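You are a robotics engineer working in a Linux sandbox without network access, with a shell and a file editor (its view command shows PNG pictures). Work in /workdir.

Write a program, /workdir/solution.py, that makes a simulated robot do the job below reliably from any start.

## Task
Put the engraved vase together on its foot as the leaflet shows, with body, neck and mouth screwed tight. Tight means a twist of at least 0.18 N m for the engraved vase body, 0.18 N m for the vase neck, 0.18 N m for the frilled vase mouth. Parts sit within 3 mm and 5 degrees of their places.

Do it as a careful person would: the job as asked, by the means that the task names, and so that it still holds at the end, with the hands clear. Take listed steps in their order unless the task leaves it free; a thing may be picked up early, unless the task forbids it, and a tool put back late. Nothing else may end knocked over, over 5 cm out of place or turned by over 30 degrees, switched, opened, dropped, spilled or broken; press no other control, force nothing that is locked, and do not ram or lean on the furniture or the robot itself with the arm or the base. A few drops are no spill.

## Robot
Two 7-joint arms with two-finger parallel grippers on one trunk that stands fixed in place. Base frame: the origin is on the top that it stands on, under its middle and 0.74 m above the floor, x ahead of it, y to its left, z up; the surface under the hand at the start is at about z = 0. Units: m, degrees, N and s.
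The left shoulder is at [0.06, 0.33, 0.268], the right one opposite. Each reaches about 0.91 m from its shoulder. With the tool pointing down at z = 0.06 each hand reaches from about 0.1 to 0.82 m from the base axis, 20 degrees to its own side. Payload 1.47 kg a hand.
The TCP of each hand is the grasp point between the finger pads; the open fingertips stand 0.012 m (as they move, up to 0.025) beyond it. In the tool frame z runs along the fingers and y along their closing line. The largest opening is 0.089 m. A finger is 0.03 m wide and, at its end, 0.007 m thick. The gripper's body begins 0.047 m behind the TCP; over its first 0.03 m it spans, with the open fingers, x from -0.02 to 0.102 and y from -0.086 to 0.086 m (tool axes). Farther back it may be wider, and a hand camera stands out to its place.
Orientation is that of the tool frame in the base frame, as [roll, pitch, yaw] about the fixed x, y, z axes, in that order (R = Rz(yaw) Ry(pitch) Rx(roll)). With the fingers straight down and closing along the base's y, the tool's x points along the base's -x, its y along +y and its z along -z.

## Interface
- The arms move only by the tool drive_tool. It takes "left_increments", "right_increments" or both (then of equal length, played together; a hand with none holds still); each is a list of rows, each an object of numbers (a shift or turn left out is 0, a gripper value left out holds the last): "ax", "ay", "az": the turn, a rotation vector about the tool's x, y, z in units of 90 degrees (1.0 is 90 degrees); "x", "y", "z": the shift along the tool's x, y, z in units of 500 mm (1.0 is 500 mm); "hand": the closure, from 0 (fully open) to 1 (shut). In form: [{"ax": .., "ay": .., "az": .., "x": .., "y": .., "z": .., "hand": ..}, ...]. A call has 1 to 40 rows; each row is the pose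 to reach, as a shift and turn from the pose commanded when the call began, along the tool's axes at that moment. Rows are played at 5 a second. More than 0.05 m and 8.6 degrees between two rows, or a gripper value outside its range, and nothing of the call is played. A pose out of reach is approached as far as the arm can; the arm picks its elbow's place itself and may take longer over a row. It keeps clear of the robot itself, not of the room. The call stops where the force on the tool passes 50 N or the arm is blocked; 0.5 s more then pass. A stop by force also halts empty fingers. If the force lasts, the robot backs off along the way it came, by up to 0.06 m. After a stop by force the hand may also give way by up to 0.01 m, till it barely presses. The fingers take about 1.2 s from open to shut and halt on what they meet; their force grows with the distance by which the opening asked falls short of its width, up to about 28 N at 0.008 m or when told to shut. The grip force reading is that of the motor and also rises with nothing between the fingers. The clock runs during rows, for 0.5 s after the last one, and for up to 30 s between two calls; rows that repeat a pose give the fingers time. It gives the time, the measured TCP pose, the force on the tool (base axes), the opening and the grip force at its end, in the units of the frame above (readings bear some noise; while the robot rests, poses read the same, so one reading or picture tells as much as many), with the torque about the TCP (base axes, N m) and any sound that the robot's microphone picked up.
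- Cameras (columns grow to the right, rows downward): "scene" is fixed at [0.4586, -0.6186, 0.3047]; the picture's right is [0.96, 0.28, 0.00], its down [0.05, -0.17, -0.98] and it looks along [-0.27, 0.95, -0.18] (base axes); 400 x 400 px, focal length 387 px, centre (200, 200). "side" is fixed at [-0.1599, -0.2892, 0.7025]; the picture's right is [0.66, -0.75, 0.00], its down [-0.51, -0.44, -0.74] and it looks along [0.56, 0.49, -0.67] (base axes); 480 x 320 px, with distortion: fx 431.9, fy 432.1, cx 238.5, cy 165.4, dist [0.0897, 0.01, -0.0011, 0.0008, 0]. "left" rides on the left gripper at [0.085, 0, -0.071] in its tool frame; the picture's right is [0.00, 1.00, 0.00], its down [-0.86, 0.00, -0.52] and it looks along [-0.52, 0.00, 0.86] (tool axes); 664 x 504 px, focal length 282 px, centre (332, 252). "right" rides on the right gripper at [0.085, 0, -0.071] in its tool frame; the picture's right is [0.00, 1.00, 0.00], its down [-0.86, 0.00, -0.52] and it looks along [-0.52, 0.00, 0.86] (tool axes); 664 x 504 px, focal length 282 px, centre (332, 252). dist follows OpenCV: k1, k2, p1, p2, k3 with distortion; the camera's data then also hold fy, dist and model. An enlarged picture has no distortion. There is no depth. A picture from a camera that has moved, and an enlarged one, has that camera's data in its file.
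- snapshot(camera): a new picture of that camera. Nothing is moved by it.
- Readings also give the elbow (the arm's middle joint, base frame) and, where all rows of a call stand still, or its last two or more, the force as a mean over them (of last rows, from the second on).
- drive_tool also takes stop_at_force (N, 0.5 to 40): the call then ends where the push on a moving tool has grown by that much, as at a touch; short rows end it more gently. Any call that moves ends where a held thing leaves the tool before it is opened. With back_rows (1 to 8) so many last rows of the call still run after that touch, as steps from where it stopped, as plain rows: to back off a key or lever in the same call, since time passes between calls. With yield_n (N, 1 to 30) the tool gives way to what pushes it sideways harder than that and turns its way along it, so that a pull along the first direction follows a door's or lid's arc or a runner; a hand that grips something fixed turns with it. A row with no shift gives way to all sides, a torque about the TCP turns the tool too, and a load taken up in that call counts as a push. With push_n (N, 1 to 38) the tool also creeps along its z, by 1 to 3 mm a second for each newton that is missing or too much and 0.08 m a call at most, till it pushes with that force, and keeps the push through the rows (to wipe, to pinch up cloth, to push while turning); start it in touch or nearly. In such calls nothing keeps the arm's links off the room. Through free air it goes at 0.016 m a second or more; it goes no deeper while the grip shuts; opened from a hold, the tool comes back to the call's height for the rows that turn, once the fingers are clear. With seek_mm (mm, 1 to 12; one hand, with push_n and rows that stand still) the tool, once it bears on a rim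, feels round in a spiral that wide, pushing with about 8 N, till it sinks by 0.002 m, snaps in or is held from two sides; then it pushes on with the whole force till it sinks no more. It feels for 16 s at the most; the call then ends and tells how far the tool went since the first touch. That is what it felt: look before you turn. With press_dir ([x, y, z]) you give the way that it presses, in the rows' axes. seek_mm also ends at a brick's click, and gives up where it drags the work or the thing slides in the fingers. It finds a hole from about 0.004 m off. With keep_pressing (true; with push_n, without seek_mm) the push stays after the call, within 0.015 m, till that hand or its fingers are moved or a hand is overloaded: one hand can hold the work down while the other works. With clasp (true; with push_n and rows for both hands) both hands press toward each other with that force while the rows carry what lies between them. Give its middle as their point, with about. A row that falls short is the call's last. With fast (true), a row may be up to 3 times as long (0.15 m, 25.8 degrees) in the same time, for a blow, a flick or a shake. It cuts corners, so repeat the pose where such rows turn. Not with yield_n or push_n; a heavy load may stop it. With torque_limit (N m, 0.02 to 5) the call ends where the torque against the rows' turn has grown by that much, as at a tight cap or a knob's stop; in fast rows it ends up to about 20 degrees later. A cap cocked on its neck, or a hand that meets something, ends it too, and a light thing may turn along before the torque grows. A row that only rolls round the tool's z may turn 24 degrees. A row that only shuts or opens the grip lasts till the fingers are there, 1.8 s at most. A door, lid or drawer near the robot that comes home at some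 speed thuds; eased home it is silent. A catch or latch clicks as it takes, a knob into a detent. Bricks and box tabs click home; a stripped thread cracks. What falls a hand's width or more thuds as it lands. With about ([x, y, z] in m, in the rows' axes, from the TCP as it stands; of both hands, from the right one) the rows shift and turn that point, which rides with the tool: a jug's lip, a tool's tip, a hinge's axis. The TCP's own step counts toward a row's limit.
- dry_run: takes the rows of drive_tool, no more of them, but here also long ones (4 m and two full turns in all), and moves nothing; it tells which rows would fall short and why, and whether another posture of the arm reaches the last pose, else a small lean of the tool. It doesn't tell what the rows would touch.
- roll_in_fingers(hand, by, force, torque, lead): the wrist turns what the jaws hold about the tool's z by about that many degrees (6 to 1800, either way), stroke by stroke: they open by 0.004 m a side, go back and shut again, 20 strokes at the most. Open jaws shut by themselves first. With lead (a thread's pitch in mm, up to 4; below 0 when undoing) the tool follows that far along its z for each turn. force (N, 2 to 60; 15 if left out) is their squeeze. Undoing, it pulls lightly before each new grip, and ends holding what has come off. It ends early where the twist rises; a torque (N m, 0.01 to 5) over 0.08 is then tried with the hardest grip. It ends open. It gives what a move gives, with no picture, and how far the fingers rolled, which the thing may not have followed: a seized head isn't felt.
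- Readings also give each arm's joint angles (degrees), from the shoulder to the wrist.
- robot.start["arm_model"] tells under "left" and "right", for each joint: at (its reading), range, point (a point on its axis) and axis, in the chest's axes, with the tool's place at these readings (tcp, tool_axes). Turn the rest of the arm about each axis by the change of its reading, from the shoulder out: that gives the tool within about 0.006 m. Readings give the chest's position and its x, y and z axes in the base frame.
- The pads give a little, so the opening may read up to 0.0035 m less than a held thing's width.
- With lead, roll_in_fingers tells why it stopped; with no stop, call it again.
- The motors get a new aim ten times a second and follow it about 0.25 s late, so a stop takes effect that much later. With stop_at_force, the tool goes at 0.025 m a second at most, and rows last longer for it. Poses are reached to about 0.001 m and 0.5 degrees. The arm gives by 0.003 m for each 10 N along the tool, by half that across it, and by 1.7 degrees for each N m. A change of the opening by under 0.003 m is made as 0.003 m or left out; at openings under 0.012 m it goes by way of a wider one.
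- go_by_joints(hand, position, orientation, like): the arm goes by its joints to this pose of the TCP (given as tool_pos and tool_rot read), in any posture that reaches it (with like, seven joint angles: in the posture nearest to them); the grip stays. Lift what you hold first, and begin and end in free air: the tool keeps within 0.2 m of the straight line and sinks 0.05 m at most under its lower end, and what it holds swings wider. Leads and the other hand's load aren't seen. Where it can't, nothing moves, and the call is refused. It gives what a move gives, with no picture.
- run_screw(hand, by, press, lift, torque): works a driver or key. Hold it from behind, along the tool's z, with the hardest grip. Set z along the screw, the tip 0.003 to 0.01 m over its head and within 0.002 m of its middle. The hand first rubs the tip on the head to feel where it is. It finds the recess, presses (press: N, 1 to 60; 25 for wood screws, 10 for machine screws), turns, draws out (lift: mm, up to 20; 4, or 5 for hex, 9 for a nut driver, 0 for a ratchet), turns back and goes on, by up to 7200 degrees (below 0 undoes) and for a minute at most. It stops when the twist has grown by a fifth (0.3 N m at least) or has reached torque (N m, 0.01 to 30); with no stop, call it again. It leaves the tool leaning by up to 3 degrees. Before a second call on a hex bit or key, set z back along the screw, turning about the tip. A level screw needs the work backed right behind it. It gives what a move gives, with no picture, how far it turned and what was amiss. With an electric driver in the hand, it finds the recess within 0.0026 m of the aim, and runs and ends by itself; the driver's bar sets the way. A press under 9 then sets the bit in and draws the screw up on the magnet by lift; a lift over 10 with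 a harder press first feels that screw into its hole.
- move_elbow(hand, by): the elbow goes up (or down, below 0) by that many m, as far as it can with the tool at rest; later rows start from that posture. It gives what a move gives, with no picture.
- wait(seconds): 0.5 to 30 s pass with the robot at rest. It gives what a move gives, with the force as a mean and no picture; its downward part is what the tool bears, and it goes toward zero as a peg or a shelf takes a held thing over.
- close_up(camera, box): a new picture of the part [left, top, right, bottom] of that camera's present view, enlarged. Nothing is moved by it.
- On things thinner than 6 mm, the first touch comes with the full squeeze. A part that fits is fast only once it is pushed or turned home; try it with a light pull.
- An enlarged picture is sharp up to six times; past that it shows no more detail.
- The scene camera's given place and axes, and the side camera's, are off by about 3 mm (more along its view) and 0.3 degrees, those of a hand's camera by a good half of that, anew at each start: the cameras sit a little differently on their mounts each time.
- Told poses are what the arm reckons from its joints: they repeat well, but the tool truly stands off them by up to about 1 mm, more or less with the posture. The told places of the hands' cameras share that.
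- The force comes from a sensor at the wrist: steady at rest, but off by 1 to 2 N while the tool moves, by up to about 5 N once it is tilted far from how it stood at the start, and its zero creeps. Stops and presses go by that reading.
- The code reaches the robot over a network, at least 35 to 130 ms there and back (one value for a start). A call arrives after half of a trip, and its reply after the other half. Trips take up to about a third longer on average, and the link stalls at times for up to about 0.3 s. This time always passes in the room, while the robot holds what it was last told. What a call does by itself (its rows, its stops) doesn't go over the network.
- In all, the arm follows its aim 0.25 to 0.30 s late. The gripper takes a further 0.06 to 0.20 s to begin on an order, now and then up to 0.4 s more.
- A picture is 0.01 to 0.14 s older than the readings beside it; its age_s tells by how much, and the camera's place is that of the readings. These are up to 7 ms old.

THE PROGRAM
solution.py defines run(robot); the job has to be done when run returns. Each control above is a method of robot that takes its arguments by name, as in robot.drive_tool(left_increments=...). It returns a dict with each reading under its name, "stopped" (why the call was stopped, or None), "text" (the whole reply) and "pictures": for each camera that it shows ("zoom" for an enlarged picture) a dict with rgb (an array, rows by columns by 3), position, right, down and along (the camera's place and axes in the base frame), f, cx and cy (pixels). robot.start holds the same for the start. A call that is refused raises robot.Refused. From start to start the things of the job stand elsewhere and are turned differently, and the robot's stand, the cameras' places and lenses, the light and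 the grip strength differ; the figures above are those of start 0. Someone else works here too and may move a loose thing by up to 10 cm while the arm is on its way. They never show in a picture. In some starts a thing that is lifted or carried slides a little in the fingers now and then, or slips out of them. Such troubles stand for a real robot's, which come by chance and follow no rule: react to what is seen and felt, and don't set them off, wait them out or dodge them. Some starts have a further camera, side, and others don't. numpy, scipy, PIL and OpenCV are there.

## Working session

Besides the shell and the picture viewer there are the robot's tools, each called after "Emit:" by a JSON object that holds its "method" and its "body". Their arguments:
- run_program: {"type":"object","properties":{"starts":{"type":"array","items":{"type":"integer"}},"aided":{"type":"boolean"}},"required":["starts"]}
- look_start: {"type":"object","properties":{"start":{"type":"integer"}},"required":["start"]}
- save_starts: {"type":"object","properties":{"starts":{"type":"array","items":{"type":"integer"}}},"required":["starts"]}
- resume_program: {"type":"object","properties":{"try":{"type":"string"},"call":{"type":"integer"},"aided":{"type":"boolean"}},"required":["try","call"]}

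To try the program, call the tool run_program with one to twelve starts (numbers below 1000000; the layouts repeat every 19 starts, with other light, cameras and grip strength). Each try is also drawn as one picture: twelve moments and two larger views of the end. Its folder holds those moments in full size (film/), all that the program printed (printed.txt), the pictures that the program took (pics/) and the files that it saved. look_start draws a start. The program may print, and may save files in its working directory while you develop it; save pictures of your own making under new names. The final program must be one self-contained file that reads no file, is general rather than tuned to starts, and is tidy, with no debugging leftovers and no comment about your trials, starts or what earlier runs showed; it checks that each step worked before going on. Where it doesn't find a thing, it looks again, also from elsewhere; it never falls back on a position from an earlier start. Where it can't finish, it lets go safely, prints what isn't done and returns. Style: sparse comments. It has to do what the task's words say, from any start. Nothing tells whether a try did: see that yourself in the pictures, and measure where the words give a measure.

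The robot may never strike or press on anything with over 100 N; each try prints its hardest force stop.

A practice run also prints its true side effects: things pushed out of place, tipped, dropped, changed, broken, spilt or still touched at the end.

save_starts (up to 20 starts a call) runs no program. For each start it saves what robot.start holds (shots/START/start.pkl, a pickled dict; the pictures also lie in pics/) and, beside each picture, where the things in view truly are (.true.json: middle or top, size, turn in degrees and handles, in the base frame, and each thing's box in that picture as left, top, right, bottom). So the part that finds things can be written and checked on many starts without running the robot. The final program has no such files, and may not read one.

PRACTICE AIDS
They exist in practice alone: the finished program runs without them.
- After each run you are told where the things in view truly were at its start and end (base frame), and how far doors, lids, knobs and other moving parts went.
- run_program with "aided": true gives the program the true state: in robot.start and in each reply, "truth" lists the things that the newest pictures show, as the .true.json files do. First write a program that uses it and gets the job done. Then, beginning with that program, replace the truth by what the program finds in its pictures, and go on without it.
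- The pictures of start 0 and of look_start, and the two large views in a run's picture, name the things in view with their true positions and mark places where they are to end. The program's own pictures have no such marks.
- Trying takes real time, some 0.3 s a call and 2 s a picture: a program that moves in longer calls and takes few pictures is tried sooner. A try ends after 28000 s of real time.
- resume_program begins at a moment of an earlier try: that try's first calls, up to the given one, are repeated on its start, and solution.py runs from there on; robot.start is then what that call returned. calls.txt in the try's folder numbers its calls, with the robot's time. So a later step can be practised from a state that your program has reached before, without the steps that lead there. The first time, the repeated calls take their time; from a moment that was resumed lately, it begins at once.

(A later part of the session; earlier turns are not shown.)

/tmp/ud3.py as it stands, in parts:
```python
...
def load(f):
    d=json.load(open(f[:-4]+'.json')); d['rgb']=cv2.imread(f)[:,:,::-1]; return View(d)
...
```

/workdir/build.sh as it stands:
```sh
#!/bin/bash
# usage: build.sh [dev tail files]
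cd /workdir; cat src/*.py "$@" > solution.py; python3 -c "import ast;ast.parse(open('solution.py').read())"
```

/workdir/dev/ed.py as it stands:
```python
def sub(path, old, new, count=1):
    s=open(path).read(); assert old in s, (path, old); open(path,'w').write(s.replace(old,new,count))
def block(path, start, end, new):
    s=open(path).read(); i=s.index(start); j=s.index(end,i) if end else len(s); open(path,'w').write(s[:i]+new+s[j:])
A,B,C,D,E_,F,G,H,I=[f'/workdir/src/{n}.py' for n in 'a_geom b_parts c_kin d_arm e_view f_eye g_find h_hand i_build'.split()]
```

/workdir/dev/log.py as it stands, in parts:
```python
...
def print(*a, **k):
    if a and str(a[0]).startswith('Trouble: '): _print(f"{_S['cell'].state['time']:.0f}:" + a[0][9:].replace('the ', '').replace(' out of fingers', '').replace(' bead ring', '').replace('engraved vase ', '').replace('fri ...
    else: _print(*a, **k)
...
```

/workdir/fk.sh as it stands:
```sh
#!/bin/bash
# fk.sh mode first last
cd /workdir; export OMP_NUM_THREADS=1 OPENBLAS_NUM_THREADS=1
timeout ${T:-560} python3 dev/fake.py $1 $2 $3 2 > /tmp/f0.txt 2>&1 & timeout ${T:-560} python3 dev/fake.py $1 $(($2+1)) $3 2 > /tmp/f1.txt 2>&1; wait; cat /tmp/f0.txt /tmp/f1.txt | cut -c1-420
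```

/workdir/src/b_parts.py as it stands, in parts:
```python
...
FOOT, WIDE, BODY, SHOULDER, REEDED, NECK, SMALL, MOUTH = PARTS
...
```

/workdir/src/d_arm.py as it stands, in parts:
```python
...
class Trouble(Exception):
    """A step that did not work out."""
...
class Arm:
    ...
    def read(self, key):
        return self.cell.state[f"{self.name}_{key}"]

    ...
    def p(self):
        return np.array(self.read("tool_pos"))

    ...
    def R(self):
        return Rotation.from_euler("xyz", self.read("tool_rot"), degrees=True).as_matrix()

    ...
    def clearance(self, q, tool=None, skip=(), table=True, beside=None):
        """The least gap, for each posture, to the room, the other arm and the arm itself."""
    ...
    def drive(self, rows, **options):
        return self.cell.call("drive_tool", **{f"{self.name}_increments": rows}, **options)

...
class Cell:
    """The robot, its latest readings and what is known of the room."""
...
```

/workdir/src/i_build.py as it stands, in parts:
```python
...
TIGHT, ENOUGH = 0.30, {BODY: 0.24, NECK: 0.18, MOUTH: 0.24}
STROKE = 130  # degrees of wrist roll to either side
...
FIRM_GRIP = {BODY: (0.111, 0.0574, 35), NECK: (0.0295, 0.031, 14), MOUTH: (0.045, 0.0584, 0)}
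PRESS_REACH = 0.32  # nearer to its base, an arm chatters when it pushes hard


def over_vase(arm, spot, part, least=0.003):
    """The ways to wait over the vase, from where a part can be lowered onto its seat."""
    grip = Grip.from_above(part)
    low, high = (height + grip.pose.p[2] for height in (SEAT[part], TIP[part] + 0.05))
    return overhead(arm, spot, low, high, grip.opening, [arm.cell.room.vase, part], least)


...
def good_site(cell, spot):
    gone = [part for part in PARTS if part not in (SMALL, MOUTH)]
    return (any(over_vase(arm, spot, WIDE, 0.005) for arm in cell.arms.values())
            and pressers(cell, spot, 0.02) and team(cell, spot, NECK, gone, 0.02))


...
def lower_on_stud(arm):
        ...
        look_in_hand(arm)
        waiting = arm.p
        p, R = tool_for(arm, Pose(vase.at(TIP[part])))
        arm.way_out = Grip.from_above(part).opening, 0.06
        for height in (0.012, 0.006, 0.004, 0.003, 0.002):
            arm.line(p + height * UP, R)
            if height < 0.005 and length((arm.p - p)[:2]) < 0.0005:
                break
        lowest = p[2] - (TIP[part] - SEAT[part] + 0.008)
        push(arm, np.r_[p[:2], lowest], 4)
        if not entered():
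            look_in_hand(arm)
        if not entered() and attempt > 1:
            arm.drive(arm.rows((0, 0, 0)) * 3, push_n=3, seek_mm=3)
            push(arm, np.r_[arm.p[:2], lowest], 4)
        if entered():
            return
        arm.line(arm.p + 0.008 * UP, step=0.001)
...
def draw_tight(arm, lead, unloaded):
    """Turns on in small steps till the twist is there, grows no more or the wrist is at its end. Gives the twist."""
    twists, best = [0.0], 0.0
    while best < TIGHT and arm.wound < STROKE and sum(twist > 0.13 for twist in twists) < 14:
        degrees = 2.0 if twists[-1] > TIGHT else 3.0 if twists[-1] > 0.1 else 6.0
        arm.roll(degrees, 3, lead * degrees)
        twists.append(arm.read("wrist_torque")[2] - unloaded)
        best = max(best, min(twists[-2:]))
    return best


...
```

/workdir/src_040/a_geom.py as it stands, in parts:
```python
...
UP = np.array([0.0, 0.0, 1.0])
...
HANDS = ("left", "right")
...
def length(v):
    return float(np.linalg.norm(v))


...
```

View /workdir/v/s309.png

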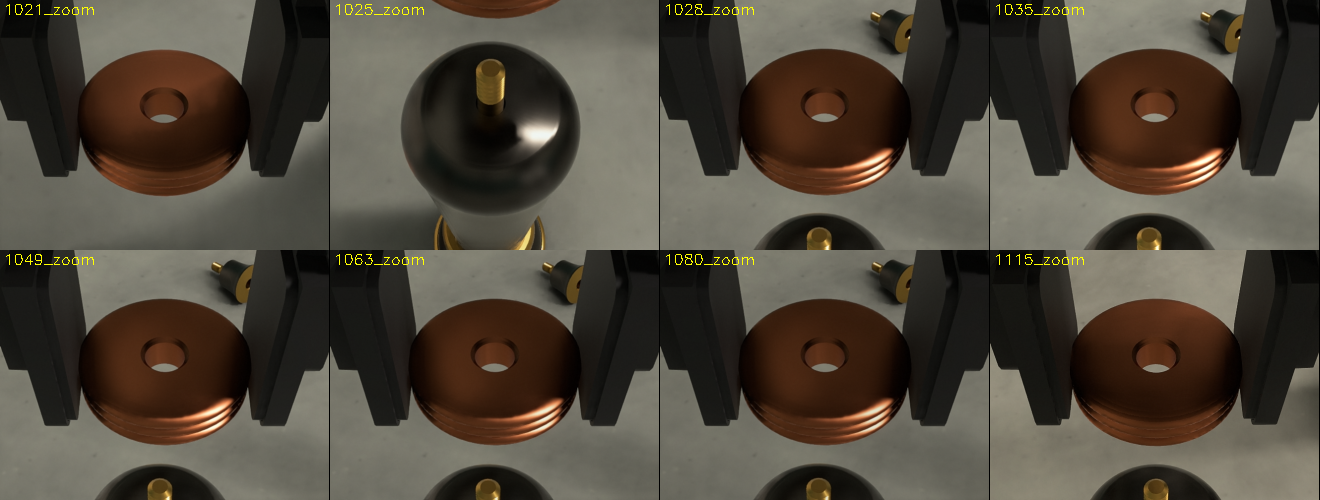

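```bash
cd /workdir && python3 - <<'E'
import json,glob
run='040_start309'
N=lambda f:int(f.split('/')[-1].split('_')[0])
fs=sorted([f for f in glob.glob(f'/workdir/runs/{run}/pics/*_zoom.json')],key=N)
calls=[l.split() for l in open(f'/workdir/runs/{run}/calls.txt') if l[0].isdigit()]
cu=[c for c in calls if c[3]=='close_up']; print(len(fs),len(cu))
m={N(f):int(c[0]) for f,c in zip(fs,cu)}
for n in (1021,1025,1028,1035,1115): print(n,m[n],json.load(open(f'/workdir/runs/{run}/pics/{n}_zoom.json'))['position'])
print([(c[0],c[1],c[3][:5]) for c in calls if m[1021]<=int(c[0])<=m[1035]+3])
E
cat > dev/e15.py <<'E'
def run(robot):
    for h in HANDS: robot.start.setdefault("pictures", {})[h] = robot.snapshot(camera=h)["pictures"][h]
    cell = Cell(robot)
    for a in cell.arms.values(): print(a.name, a.p, a.read('tool_rot'), a.read('joint angles'), a.read('elbow'), a.width, a.clearance(a.q))
    arm = min(cell.arms.values(), key=lambda a: a.width)
    for d in (0.01, 0.03):
        rows = arm.rows(arm.R.T @ (-d * UP))
        print(robot.dry_run(**{arm.name + '_increments': rows})['text'][:300])
        r = arm.drive(rows); print(arm.p, r['stopped'], [l[:200] for l in r['text'].split('\n') if not l.startswith(('left', 'right', 'chest'))])
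    print(np.degrees(arm.chain.limits).round().tolist())
E
./build.sh dev/e15.py
```

```text
142 142
1021 962 [0.382, 0.2255, 0.1562]
1025 966 [0.2245, 0.2412, 0.3303]
1028 969 [0.19, 0.2331, 0.3296]
1035 976 [0.19, 0.2331, 0.3296]
1115 1054 [0.2404, 0.2401, 0.33]
[('962', '1081.1', 'close'), ('963', '1082.6', 'go_by'), ('964', '1085.6', 'go_by'), ('965', '1087.8', 'drive'), ('966', '1087.9', 'close'), ('967', '1088.9', 'drive'), ('968', '1089.0', 'close'), ('969', '1091.9', 'close'), ('970', '1092.9', 'drive'), ('971', '1093.7', 'drive'), ('972', '1094.5', 'drive'), ('973', '1095.4', 'drive'), ('974', '1096.2', 'drive'), ('975', '1097.2', 'drive'), ('976', '1097.3', 'close'), ('977', '1099.9', 'drive'), ('978', '1100.7', 'drive'), ('979', '1101.7', 'drive')]
```

Emit:
{"method": "resume_program", "body": {"try": "040_start309", "call": 969}}

```text
start 309: the program ran to its end; ended at 1094 s after 6 calls; force stops 0; side effects: sv reeded is still touched; picture: runs/041_start309/film.png
truly, at the start (base frame, m): vase foot middle [0.225, 0.126, 0.019], turned 45.0 degrees; wide bead ring middle [0.312, -0.007, 0.006], turned -159.0 degrees; vase shoulder middle [0.466, -0.069, 0.013], turned 63.0 degrees; reeded bead ring middle [0.339, 0.15, 0.005], turned -29.0 degrees; small bead ring middle [0.389, 0.224, 0.006], turned 73.0 degrees; engraved vase body middle [0.308, 0.31, 0.025], turned -173.0 degrees; vase neck middle [0.308, -0.167, 0.013], turned -33.0 degrees; frilled vase mouth middle [0.44, 0.439, 0.02], turned 149.0 degrees; leaflet middle [0.64, 0.053, 0.133], turned -90.0 degrees; polished show vase middle [0.705, 0.71, 0.201], turned -90.0 degrees
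truly, at the end (base frame, m): vase foot middle [0.228, 0.156, 0.019], turned -91.0 degrees; wide bead ring middle [0.228, 0.156, 0.022], turned 164.0 degrees; vase shoulder middle [0.228, 0.156, 0.149], turned -175.0 degrees; reeded bead ring middle [0.227, 0.155, 0.238], turned 27.0 degrees; small bead ring middle [0.389, 0.224, 0.006], turned 73.0 degrees; engraved vase body middle [0.228, 0.156, 0.105], turned 63.0 degrees; vase neck middle [0.308, -0.167, 0.013], turned -33.0 degrees; frilled vase mouth middle [0.44, 0.439, 0.02], turned 149.0 degrees; polished show vase middle [0.705, 0.71, 0.201], turned -90.0 degrees
left [0.2687 0.6905 0.2417] [179.9, -2.2, 60.1] [-58.0, -12.2, -1.9, 128.2, -0.4, 61.9, 0.5] [0.0529, 0.322, 0.5662] 0.0805 [0.06124851]
right [0.2271 0.1559 0.2592] [179.9, 0.1, 115.4] [60.3, 7.5, 11.5, 102.9, -1.7, 69.7, -43.2] [0.0949, -0.2469, 0.552] 0.0399 [0.0221119]
right hand would fall short: row 1 (row 1: the arm would meet the other arm; short by 0.01 m and 0.0 degrees; no clear posture reaches the last pose from here; it does with the tool turned by [-6.0, 14.0, 0.0] degrees about the base axes)
[0.2271 0.1559 0.2592] None ['time: 1093.0']
right hand would fall short: row 1, 2 (row 1: the arm would meet the other arm; short by 0.015 m and 0.0 degrees; no clear posture reaches the last pose from here; it does with the tool turned by [-6.0, 14.0, 0.0] degrees about the base axes)
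[0.2271 0.1559 0.2592] None ['time: 1093.9']
[[-175.0, 175.0], [-116.0, 118.0], [-175.0, 175.0], [-3.0, 181.0], [-175.0, 175.0], [-95.0, 178.0], [-175.0, 175.0]]
```

```bash
cd /workdir && python3 - <<'E'
import sys; sys.path.insert(0,'dev')
from ed import *
sub(I,"PRESS_REACH = 0.32  # nearer to its base, an arm chatters when it pushes hard\n",
"PRESS_REACH = 0.32  # nearer to its base, an arm chatters when it pushes hard\nBASE_BERTH = 0.29  # nearer to an arm's base, its shoulder is in the other hand's way\n")
sub(I,"""    return (any(over_vase(arm, spot, WIDE, 0.005) for arm in cell.arms.values())
""","""    return (all(length(spot - arm.base) > BASE_BERTH for arm in cell.arms.values())
            and any(over_vase(arm, spot, WIDE, 0.005) for arm in cell.arms.values())
""")
sub(I,"""                break
        lowest = p[2]""","""                break
        if length(arm.p - p) > 0.008:
            raise Trouble(f"the {arm.name} hand does not get to the stud")
        lowest = p[2]""")
sub(I,"""    while best < TIGHT and arm.wound < STROKE and sum(twist > 0.13 for twist in twists) < 14:
""","""    while best < TIGHT and arm.wound < STROKE and len(twists) < 90 and sum(twist > 0.13 for twist in twists) < 14:
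""")
E
grep -n "while " src/*.py | cut -c1-130; ./build.sh; ./fk.sh n 0 19
```

```text
src/a_geom.py:4:above, stood up first if it lies, and slipped onto its stud. The body is tightened while it presses the
src/a_geom.py:5:foot on the table; neck and mouth are tightened while the other hand holds the body.
src/d_arm.py:229:                while way[-1] > 0:
src/i_build.py:28:    """The ways to hold the vase's body from the side, while the other arm is in the posture beside."""
src/i_build.py:277:    while best < TIGHT and arm.wound < STROKE and len(twists) < 90 and sum(twist > 0.13 for twist in twists) < 
src/i_build.py:295:    while cell.turn_left > spare + 5:
src/i_build.py:392:    while len(troubles) < 16 and sum(isinstance(trouble, VaseGone) for trouble in troubles) < 5:
src/i_build.py:412:    while steps and not persist(cell, *steps[0][:2]):
0 0 19s moves 72 68 ['wide', 'body', 'neck', 'neck'] OK 1 
2 0 12s moves 67 73 ['body', 'neck'] OK 1 
4 0 22s moves 68 75 ['body', 'neck', 'neck'] OK 1 
6 0 30s moves 98 93 ['body', 'neck', 'neck', 'mouth'] OK 1 
8 0 39s moves 93 92 ['body', 'neck', 'neck'] OK 1 
10 0 23s moves 82 76 ['foot', 'body', 'neck'] OK 1 
12 0 18s moves 90 89 ['body', 'neck', 'neck'] OK 1 
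14 0 14s moves 67 75 ['body', 'neck'] OK 1 
16 0 25s moves 90 93 ['foot', 'body', 'neck', 'neck', 'mouth'] OK 1 
18 0 17s moves 69 76 ['body', 'reeded', 'neck'] OK 1 
1 0 31s moves 92 89 ['body', 'neck'] OK 1 
3 0 48s moves 95 85 ['body', 'body', 'neck', 'neck'] OK 1 
5 0 18s moves 87 80 ['foot', 'body', 'neck'] OK 1 
7 0 32s moves 83 88 ['foot', 'body', 'neck'] OK 1 
9 0 15s moves 65 67 ['body', 'neck'] OK 1 
11 0 37s moves 103 94 ['foot', 'body', 'reeded', 'neck', 'neck'] OK 1 
13 0 23s moves 106 96 ['foot', 'body', 'neck', 'neck'] OK 1 
15 0 32s moves 86 87 ['foot', 'body', 'shoulder', 'neck', 'mouth'] OK 1 
17 0 12s moves 70 67 ['body', 'neck'] OK 1 
```

```bash
cd /workdir && ./build.sh && wc solution.py && python -c "import ast;ast.parse(open('solution.py').read())" && diff -r src src_040; ls
```

```text
 1897 11210 89650 solution.py
diff -r src/i_build.py src_040/i_build.py
12d11
< BASE_BERTH = 0.29  # nearer to an arm's base, its shoulder is in the other hand's way
54,55c53
<     return (all(length(spot - arm.base) > BASE_BERTH for arm in cell.arms.values())
<             and any(over_vase(arm, spot, WIDE, 0.005) for arm in cell.arms.values())
---
>     return (any(over_vase(arm, spot, WIDE, 0.005) for arm in cell.arms.values())
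141,142d138
<         if length(arm.p - p) > 0.008:
<             raise Trouble(f"the {arm.name} hand does not get to the stud")
277c273
<     while best < TIGHT and arm.wound < STROKE and len(twists) < 90 and sum(twist > 0.13 for twist in twists) < 14:
---
>     while best < TIGHT and arm.wound < STROKE and sum(twist > 0.13 for twist in twists) < 14:
base.py
build.sh
dev
fk.sh
fk2.sh
grid.py
kin.py
lg.sh
lib.py
mont.py
pics
runs
shape.py
shots
solution.py
src
src_020
src_021
src_034
src_040
src_ctx2
start0
tr.py
tw.py
v
```

Emit:
{"method": "run_program", "body": {"starts": [399,402,404,405,407,410,411,412,413,414,416,417]}}

```text
start 399: the program ran to its end; ended at 995 s after 671 calls; force stops 0; side effects: none; picture: runs/042_start399/film.png
truly, at the start (base frame, m): vase foot middle [0.256, -0.067, 0.019], turned 98.0 degrees; wide bead ring middle [0.121, 0.248, 0.006], turned 90.0 degrees; vase shoulder middle [0.296, 0.34, 0.013], turned 130.0 degrees; reeded bead ring middle [0.276, 0.194, 0.005], turned 73.0 degrees; small bead ring middle [0.306, 0.016, 0.006], turned 123.0 degrees; engraved vase body middle [0.416, 0.21, 0.025], turned 34.0 degrees; vase neck middle [0.448, 0.091, 0.013], turned -27.0 degrees; frilled vase mouth middle [0.375, 0.458, 0.02], turned 12.0 degrees; leaflet middle [0.657, 0.269, 0.133], turned -95.0 degrees
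truly, at the end (base frame, m): vase foot middle [0.261, -0.062, 0.019], turned 38.0 degrees; wide bead ring middle [0.262, -0.062, 0.022], turned -131.0 degrees; vase shoulder middle [0.261, -0.062, 0.149], turned -176.0 degrees; reeded bead ring middle [0.261, -0.062, 0.166], turned -165.0 degrees; small bead ring middle [0.262, -0.062, 0.203], turned 150.0 degrees; engraved vase body middle [0.261, -0.062, 0.105], turned 52.0 degrees; vase neck middle [0.261, -0.062, 0.195], turned -174.0 degrees; frilled vase mouth middle [0.261, -0.062, 0.229], turned -31.0 degrees
Trouble: the reeded bead ring is not where it was
The vase is together and tight.

start 402: the program ran to its end; ended at 1089 s after 739 calls; force stops 0; side effects: none; picture: runs/042_start402/film.png
truly, at the start (base frame, m): vase foot middle [0.409, 0.109, 0.019], turned -137.0 degrees; wide bead ring middle [0.315, 0.236, 0.006], turned -95.0 degrees; vase shoulder middle [0.248, 0.319, 0.013], turned -127.0 degrees; reeded bead ring middle [0.404, 0.279, 0.005], turned -127.0 degrees; small bead ring middle [0.232, 0.111, 0.006], turned 19.0 degrees; engraved vase body middle [0.219, 0.461, 0.025], turned 51.0 degrees; vase neck middle [0.36, -0.015, 0.013], turned -9.0 degrees; frilled vase mouth middle [0.403, 0.422, 0.02], turned -176.0 degrees; leaflet middle [0.604, 0.274, 0.133], turned -88.0 degrees; polished show vase middle [0.655, 0.76, 0.201], turned -90.0 degrees; rouge can middle [0.645, -0.35, 0.021], turned -110.0 degrees
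truly, at the end (base frame, m): vase foot middle [0.41, 0.107, 0.019], turned 158.0 degrees; wide bead ring middle [0.41, 0.108, 0.022], turned -103.0 degrees; vase shoulder middle [0.41, 0.107, 0.149], turned -61.0 degrees; reeded bead ring middle [0.41, 0.107, 0.166], turned -42.0 degrees; small bead ring middle [0.411, 0.107, 0.203], turned 61.0 degrees; engraved vase body middle [0.41, 0.107, 0.105], turned 31.0 degrees; vase neck middle [0.41, 0.107, 0.195], turned -129.0 degrees; frilled vase mouth middle [0.41, 0.107, 0.229], turned 139.0 degrees; polished show vase middle [0.655, 0.76, 0.201], turned -90.0 degrees; dented tin middle [0.275, -1.05, 0.024], turned -90.0 degrees
Trouble: the reeded bead ring is not where it was
The vase is together and tight.

start 404: the program ran to its end; ended at 909 s after 584 calls; force stops 0; side effects: none; picture: runs/042_start404/film.png
truly, at the start (base frame, m): vase foot middle [0.225, 0.126, 0.019], turned 45.0 degrees; wide bead ring middle [0.312, -0.007, 0.006], turned -159.0 degrees; vase shoulder middle [0.466, -0.069, 0.013], turned 63.0 degrees; reeded bead ring middle [0.338, 0.15, 0.005], turned -29.0 degrees; small bead ring middle [0.389, 0.224, 0.006], turned 73.0 degrees; engraved vase body middle [0.307, 0.31, 0.025], turned -173.0 degrees; vase neck middle [0.308, -0.167, 0.013], turned -33.0 degrees; frilled vase mouth middle [0.44, 0.44, 0.02], turned 149.0 degrees; leaflet middle [0.639, 0.053, 0.133], turned -90.0 degrees
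truly, at the end (base frame, m): vase foot middle [0.43, 0.057, 0.019], turned -36.0 degrees; wide bead ring middle [0.431, 0.057, 0.022], turned -57.0 degrees; vase shoulder middle [0.43, 0.057, 0.149], turned -167.0 degrees; reeded bead ring middle [0.429, 0.056, 0.166], turned 22.0 degrees; small bead ring middle [0.43, 0.056, 0.203], turned 121.0 degrees; engraved vase body middle [0.43, 0.057, 0.105], turned 144.0 degrees; vase neck middle [0.43, 0.057, 0.195], turned -133.0 degrees; frilled vase mouth middle [0.43, 0.057, 0.229], turned -159.0 degrees; polished show vase middle [0.705, 0.71, 0.201], turned -90.0 degrees
The vase is together and tight.

start 405: the program ran to its end; ended at 1241 s after 885 calls; force stops 0; side effects: none; picture: runs/042_start405/film.png
truly, at the start (base frame, m): vase foot middle [0.338, 0.171, 0.019], turned -10.0 degrees; wide bead ring middle [0.325, -0.079, 0.006], turned -51.0 degrees; vase shoulder middle [0.217, 0.047, 0.013], turned 103.0 degrees; reeded bead ring middle [0.395, 0.03, 0.005], turned 69.0 degrees; small bead ring middle [0.212, -0.164, 0.006], turned -45.0 degrees; engraved vase body middle [0.136, 0.15, 0.025], turned 110.0 degrees; vase neck middle [0.509, 0.152, 0.013], turned -4.0 degrees; frilled vase mouth middle [0.18, 0.261, 0.02], turned 118.0 degrees; leaflet middle [0.656, 0.065, 0.133], turned -92.0 degrees
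truly, at the end (base frame, m): vase foot middle [0.342, 0.176, 0.019], turned -72.0 degrees; wide bead ring middle [0.342, 0.176, 0.022], turned 55.0 degrees; vase shoulder middle [0.342, 0.176, 0.149], turned 152.0 degrees; reeded bead ring middle [0.341, 0.176, 0.166], turned 179.0 degrees; small bead ring middle [0.341, 0.176, 0.203], turned 67.0 degrees; engraved vase body middle [0.342, 0.176, 0.105], turned 128.0 degrees; vase neck middle [0.342, 0.176, 0.195], turned 153.0 degrees; frilled vase mouth middle [0.125, 0.22, 0.02], turned 116.0 degrees; polished show vase middle [0.705, 0.61, 0.201], turned -90.0 degrees
Trouble: the vase shoulder slipped out of the fingers
Trouble: the vase neck is not where it was
Trouble: the frilled vase mouth slipped out of the fingers
Trouble: the fingers met something on their way to the frilled vase mouth
Trouble: the fingers met something on their way to the frilled vase mouth
Trouble: the fingers met something on their way to the frilled vase mouth
Trouble: the fingers met something on their way to the frilled vase mouth
Trouble: the fingers met something on their way to the frilled vase mouth
Trouble: the fingers met something on their way to the frilled vase mouth
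Trouble: the fingers met something on their way to the frilled vase mouth
Trouble: the fingers met something on their way to the frilled vase mouth
Trouble: the fingers met something on their way to the frilled vase mouth
Trouble: the fingers met something on their way to the frilled vase mouth
Trouble: the fingers met something on their way to the frilled vase mouth
Trouble: the fingers met something on their way to the frilled vase mouth
Trouble: the fingers met something on their way to the frilled vase mouth
Trouble: the fingers met something on their way to the frilled vase mouth
Trouble: the fingers met something on their way to the frilled vase mouth
Not done: put on the frilled vase mouth; screw the frilled vase mouth tight

start 407: the program ran to its end; ended at 1001 s after 671 calls; force stops 0; side effects: none; picture: runs/042_start407/film.png
truly, at the start (base frame, m): vase foot middle [0.441, -0.083, 0.019], turned -173.0 degrees; wide bead ring middle [0.361, -0.06, 0.006], turned -84.0 degrees; vase shoulder middle [0.408, -0.193, 0.013], turned 44.0 degrees; reeded bead ring middle [0.253, 0.086, 0.005], turned -128.0 degrees; small bead ring middle [0.354, 0.054, 0.006], turned 86.0 degrees; engraved vase body middle [0.271, 0.404, 0.025], turned -157.0 degrees; vase neck middle [0.248, -0.087, 0.013], turned -92.0 degrees; frilled vase mouth middle [0.287, 0.191, 0.02], turned 46.0 degrees; leaflet middle [0.608, 0.092, 0.133], turned -95.0 degrees; rouge can middle [0.645, -0.45, 0.021], turned -110.0 degrees
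truly, at the end (base frame, m): vase foot middle [0.445, -0.079, 0.019], turned 137.0 degrees; wide bead ring middle [0.444, -0.079, 0.022], turned 16.0 degrees; vase shoulder middle [0.445, -0.079, 0.149], turned -173.0 degrees; reeded bead ring middle [0.445, -0.08, 0.166], turned -26.0 degrees; small bead ring middle [0.445, -0.079, 0.203], turned -173.0 degrees; engraved vase body middle [0.445, -0.079, 0.105], turned 20.0 degrees; vase neck middle [0.445, -0.079, 0.195], turned -136.0 degrees; frilled vase mouth middle [0.445, -0.079, 0.229], turned 70.0 degrees; polished show vase middle [0.655, 0.66, 0.201], turned -90.0 degrees
Trouble: the fingers missed the small bead ring
The vase is together and tight.

start 410: the program ran to its end; ended at 1031 s after 664 calls; force stops 0; side effects: none; picture: runs/042_start410/film.png
truly, at the start (base frame, m): vase foot middle [0.237, 0.137, 0.019], turned 81.0 degrees; wide bead ring middle [0.421, -0.151, 0.006], turned -121.0 degrees; vase shoulder middle [0.246, -0.045, 0.013], turned -100.0 degrees; reeded bead ring middle [0.071, 0.187, 0.005], turned 2.0 degrees; small bead ring middle [0.401, -0.026, 0.006], turned 127.0 degrees; engraved vase body middle [0.281, 0.443, 0.025], turned 2.0 degrees; vase neck middle [0.388, 0.059, 0.013], turned -174.0 degrees; frilled vase mouth middle [0.415, 0.193, 0.02], turned -167.0 degrees; leaflet middle [0.576, 0.241, 0.133], turned -93.0 degrees; rouge can middle [0.645, -0.35, 0.021], turned -110.0 degrees
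truly, at the end (base frame, m): vase foot middle [0.272, 0.105, 0.019], turned 47.0 degrees; wide bead ring middle [0.271, 0.106, 0.022], turned -22.0 degrees; vase shoulder middle [0.272, 0.105, 0.149], turned 29.0 degrees; reeded bead ring middle [0.272, 0.105, 0.166], turned -113.0 degrees; small bead ring middle [0.271, 0.105, 0.203], turned -150.0 degrees; engraved vase body middle [0.272, 0.105, 0.105], turned 166.0 degrees; vase neck middle [0.272, 0.105, 0.195], turned -66.0 degrees; frilled vase mouth middle [0.272, 0.105, 0.229], turned -93.0 degrees; polished show vase middle [0.655, 0.76, 0.201], turned -90.0 degrees
The vase is together and tight.

start 411: the program ran to its end; ended at 923 s after 613 calls; force stops 0; side effects: none; picture: runs/042_start411/film.png
truly, at the start (base frame, m): vase foot middle [0.2, 0.045, 0.019], turned 77.0 degrees; wide bead ring middle [0.298, 0.096, 0.006], turned 100.0 degrees; vase shoulder middle [0.322, -0.176, 0.013], turned 93.0 degrees; reeded bead ring middle [0.371, 0.196, 0.005], turned 60.0 degrees; small bead ring middle [0.337, 0.005, 0.006], turned 101.0 degrees; engraved vase body middle [0.393, 0.384, 0.025], turned 29.0 degrees; vase neck middle [0.246, -0.059, 0.013], turned 59.0 degrees; frilled vase mouth middle [0.436, 0.096, 0.02], turned -20.0 degrees; leaflet middle [0.619, -0.063, 0.133], turned -88.0 degrees
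truly, at the end (base frame, m): vase foot middle [0.197, 0.052, 0.019], turned 38.0 degrees; wide bead ring middle [0.196, 0.052, 0.022], turned 159.0 degrees; vase shoulder middle [0.197, 0.052, 0.149], turned -152.0 degrees; reeded bead ring middle [0.197, 0.052, 0.166], turned -155.0 degrees; small bead ring middle [0.197, 0.051, 0.203], turned 171.0 degrees; engraved vase body middle [0.197, 0.052, 0.105], turned -80.0 degrees; vase neck middle [0.197, 0.052, 0.195], turned 69.0 degrees; frilled vase mouth middle [0.197, 0.052, 0.229], turned 82.0 degrees; polished show vase middle [0.705, 0.61, 0.201], turned -90.0 degrees
The vase is together and tight.

start 412: the program ran to its end; ended at 967 s after 643 calls; force stops 0; side effects: none; picture: runs/042_start412/film.png
truly, at the start (base frame, m): vase foot middle [0.138, -0.119, 0.019], turned -26.0 degrees; wide bead ring middle [0.42, -0.036, 0.006], turned -123.0 degrees; vase shoulder middle [0.432, 0.169, 0.013], turned -15.0 degrees; reeded bead ring middle [0.207, 0.101, 0.005], turned -81.0 degrees; small bead ring middle [0.335, -0.091, 0.006], turned -66.0 degrees; engraved vase body middle [0.287, 0.244, 0.025], turned 165.0 degrees; vase neck middle [0.305, -0.024, 0.013], turned -124.0 degrees; frilled vase mouth middle [0.364, 0.405, 0.02], turned 87.0 degrees; leaflet middle [0.614, 0.231, 0.133], turned -93.0 degrees; rouge can middle [0.645, -0.4, 0.021], turned -110.0 degrees
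truly, at the end (base frame, m): vase foot middle [0.338, 0.088, 0.019], turned -20.0 degrees; wide bead ring middle [0.338, 0.088, 0.022], turned -22.0 degrees; vase shoulder middle [0.338, 0.089, 0.149], turned 16.0 degrees; reeded bead ring middle [0.338, 0.089, 0.166], turned 37.0 degrees; small bead ring middle [0.338, 0.089, 0.203], turned 111.0 degrees; engraved vase body middle [0.338, 0.088, 0.105], turned 36.0 degrees; vase neck middle [0.338, 0.088, 0.195], turned 138.0 degrees; frilled vase mouth middle [0.338, 0.088, 0.229], turned 78.0 degrees; polished show vase middle [0.655, 0.71, 0.201], turned -90.0 degrees
Trouble: the vase neck slipped out of the fingers
Trouble: the vase neck is not where it was
The vase is together and tight.

start 413: the program ran to its end; ended at 847 s after 570 calls; force stops 0; side effects: none; picture: runs/042_start413/film.png
truly, at the start (base frame, m): vase foot middle [0.419, 0.276, 0.019], turned 94.0 degrees; wide bead ring middle [0.287, -0.128, 0.006], turned -101.0 degrees; vase shoulder middle [0.21, -0.181, 0.013], turned 179.0 degrees; reeded bead ring middle [0.417, 0.181, 0.005], turned -140.0 degrees; small bead ring middle [0.368, -0.317, 0.006], turned 14.0 degrees; engraved vase body middle [0.366, 0.389, 0.025], turned -2.0 degrees; vase neck middle [0.428, -0.192, 0.013], turned -145.0 degrees; frilled vase mouth middle [0.381, -0.06, 0.02], turned 70.0 degrees; leaflet middle [0.592, -0.038, 0.133], turned -96.0 degrees
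truly, at the end (base frame, m): vase foot middle [0.426, 0.272, 0.019], turned 41.0 degrees; wide bead ring middle [0.426, 0.272, 0.022], turned 26.0 degrees; vase shoulder middle [0.426, 0.272, 0.149], turned -55.0 degrees; reeded bead ring middle [0.426, 0.272, 0.166], turned -73.0 degrees; small bead ring middle [0.426, 0.272, 0.203], turned 145.0 degrees; engraved vase body middle [0.426, 0.272, 0.105], turned -65.0 degrees; vase neck middle [0.426, 0.272, 0.195], turned -104.0 degrees; frilled vase mouth middle [0.426, 0.272, 0.229], turned 161.0 degrees; polished show vase middle [0.655, 0.56, 0.201], turned -90.0 degrees
Trouble: the fingers missed the small bead ring
The vase is together and tight.

start 414: the program ran to its end; ended at 993 s after 667 calls; force stops 0; side effects: none; picture: runs/042_start414/film.png
truly, at the start (base frame, m): vase foot middle [0.307, 0.198, 0.019], turned 65.0 degrees; wide bead ring middle [0.096, 0.096, 0.006], turned 180.0 degrees; vase shoulder middle [0.217, 0.269, 0.013], turned -5.0 degrees; reeded bead ring middle [0.362, 0.35, 0.005], turned 42.0 degrees; small bead ring middle [0.31, 0.013, 0.006], turned 6.0 degrees; engraved vase body middle [0.368, 0.484, 0.025], turned -37.0 degrees; vase neck middle [0.2, 0.064, 0.013], turned -59.0 degrees; frilled vase mouth middle [0.085, 0.463, 0.02], turned -95.0 degrees; leaflet middle [0.619, 0.172, 0.133], turned -89.0 degrees
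truly, at the end (base frame, m): vase foot middle [0.363, 0.136, 0.019], turned -1.0 degrees; wide bead ring middle [0.363, 0.137, 0.022], turned -134.0 degrees; vase shoulder middle [0.363, 0.136, 0.149], turned -139.0 degrees; reeded bead ring middle [0.363, 0.136, 0.166], turned 69.0 degrees; small bead ring middle [0.363, 0.137, 0.203], turned 76.0 degrees; engraved vase body middle [0.363, 0.136, 0.105], turned 69.0 degrees; vase neck middle [0.363, 0.136, 0.195], turned 170.0 degrees; frilled vase mouth middle [0.363, 0.136, 0.229], turned -76.0 degrees; polished show vase middle [0.655, 0.81, 0.201], turned -90.0 degrees
The vase is together and tight.

start 416: the program ran to its end; ended at 865 s after 552 calls; force stops 0; side effects: none; picture: runs/042_start416/film.png
truly, at the start (base frame, m): vase foot middle [0.404, 0.187, 0.019], turned 3.0 degrees; wide bead ring middle [0.38, 0.033, 0.006], turned -54.0 degrees; vase shoulder middle [0.216, -0.042, 0.013], turned -139.0 degrees; reeded bead ring middle [0.195, 0.099, 0.005], turned 114.0 degrees; small bead ring middle [0.509, -0.02, 0.006], turned -138.0 degrees; engraved vase body middle [0.226, 0.239, 0.025], turned 163.0 degrees; vase neck middle [0.278, -0.308, 0.013], turned 62.0 degrees; frilled vase mouth middle [0.297, 0.071, 0.02], turned -8.0 degrees; leaflet middle [0.662, -0.066, 0.133], turned -93.0 degrees
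truly, at the end (base frame, m): vase foot middle [0.409, 0.185, 0.019], turned -34.0 degrees; wide bead ring middle [0.409, 0.185, 0.022], turned -5.0 degrees; vase shoulder middle [0.409, 0.185, 0.149], turned -19.0 degrees; reeded bead ring middle [0.408, 0.185, 0.166], turned -148.0 degrees; small bead ring middle [0.409, 0.184, 0.203], turned -88.0 degrees; engraved vase body middle [0.409, 0.185, 0.105], turned 15.0 degrees; vase neck middle [0.409, 0.185, 0.195], turned -133.0 degrees; frilled vase mouth middle [0.409, 0.185, 0.229], turned 53.0 degrees
The vase is together and tight.

start 417: the program ran to its end; ended at 1257 s after 829 calls; force stops 0; side effects: none; picture: runs/042_start417/film.png
truly, at the start (base frame, m): vase foot middle [0.437, 0.178, 0.019], turned 152.0 degrees; wide bead ring middle [0.195, 0.117, 0.006], turned 9.0 degrees; vase shoulder middle [0.247, -0.064, 0.013], turned -2.0 degrees; reeded bead ring middle [0.159, 0.436, 0.005], turned -162.0 degrees; small bead ring middle [0.448, 0.034, 0.006], turned 46.0 degrees; engraved vase body middle [0.275, 0.309, 0.025], turned -148.0 degrees; vase neck middle [0.391, -0.111, 0.013], turned 139.0 degrees; frilled vase mouth middle [0.46, 0.328, 0.02], turned 59.0 degrees; leaflet middle [0.622, 0.081, 0.133], turned -87.0 degrees; rouge can middle [0.695, -0.4, 0.021], turned -110.0 degrees
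truly, at the end (base frame, m): vase foot middle [0.44, 0.18, 0.019], turned 110.0 degrees; wide bead ring middle [0.44, 0.18, 0.022], turned 108.0 degrees; vase shoulder middle [0.44, 0.18, 0.149], turned 156.0 degrees; reeded bead ring middle [0.441, 0.181, 0.166], turned -114.0 degrees; small bead ring middle [0.44, 0.181, 0.203], turned 116.0 degrees; engraved vase body middle [0.44, 0.18, 0.105], turned 34.0 degrees; vase neck middle [0.44, 0.18, 0.195], turned -75.0 degrees; frilled vase mouth middle [0.659, 0.363, 0.02], turned -138.0 degrees; polished show vase middle [0.705, 0.71, 0.201], turned -90.0 degrees
Trouble: the wide bead ring slipped out of the fingers
Trouble: the vase shoulder slipped out of the fingers
Trouble: the frilled vase mouth slipped out of the fingers
Trouble: the frilled vase mouth is not on its seat
Trouble: the frilled vase mouth is not on its seat
Trouble: the frilled vase mouth is not on its seat
Trouble: no hand can take the frilled vase mouth as it lies
Trouble: no hand can take the frilled vase mouth as it lies
Trouble: no hand can take the frilled vase mouth as it lies
Trouble: no hand can take the frilled vase mouth as it lies
Trouble: no hand can take the frilled vase mouth as it lies
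Trouble: no hand can take the frilled vase mouth as it lies
Trouble: no hand can take the frilled vase mouth as it lies
Trouble: no hand can take the frilled vase mouth as it lies
Trouble: no hand can take the frilled vase mouth as it lies
Trouble: no hand can take the frilled vase mouth as it lies
Trouble: no hand can take the frilled vase mouth as it lies
Trouble: no hand can take the frilled vase mouth as it lies
Not done: put on the frilled vase mouth; screw the frilled vase mouth tight
```

```bash
cd /workdir; wc -l src/*; ls runs/042_start405 runs/042_start417
```

```text
   75 src/a_geom.py
  182 src/b_parts.py
  119 src/c_kin.py
  330 src/d_arm.py
  212 src/e_view.py
   62 src/f_eye.py
  164 src/g_find.py
  333 src/h_hand.py
  420 src/i_build.py
 1897 total
runs/042_start405:
calls.txt
film
film.png
pics
printed.txt
solution.py

runs/042_start417:
calls.txt
film
film.png
pics
printed.txt
solution.py
```

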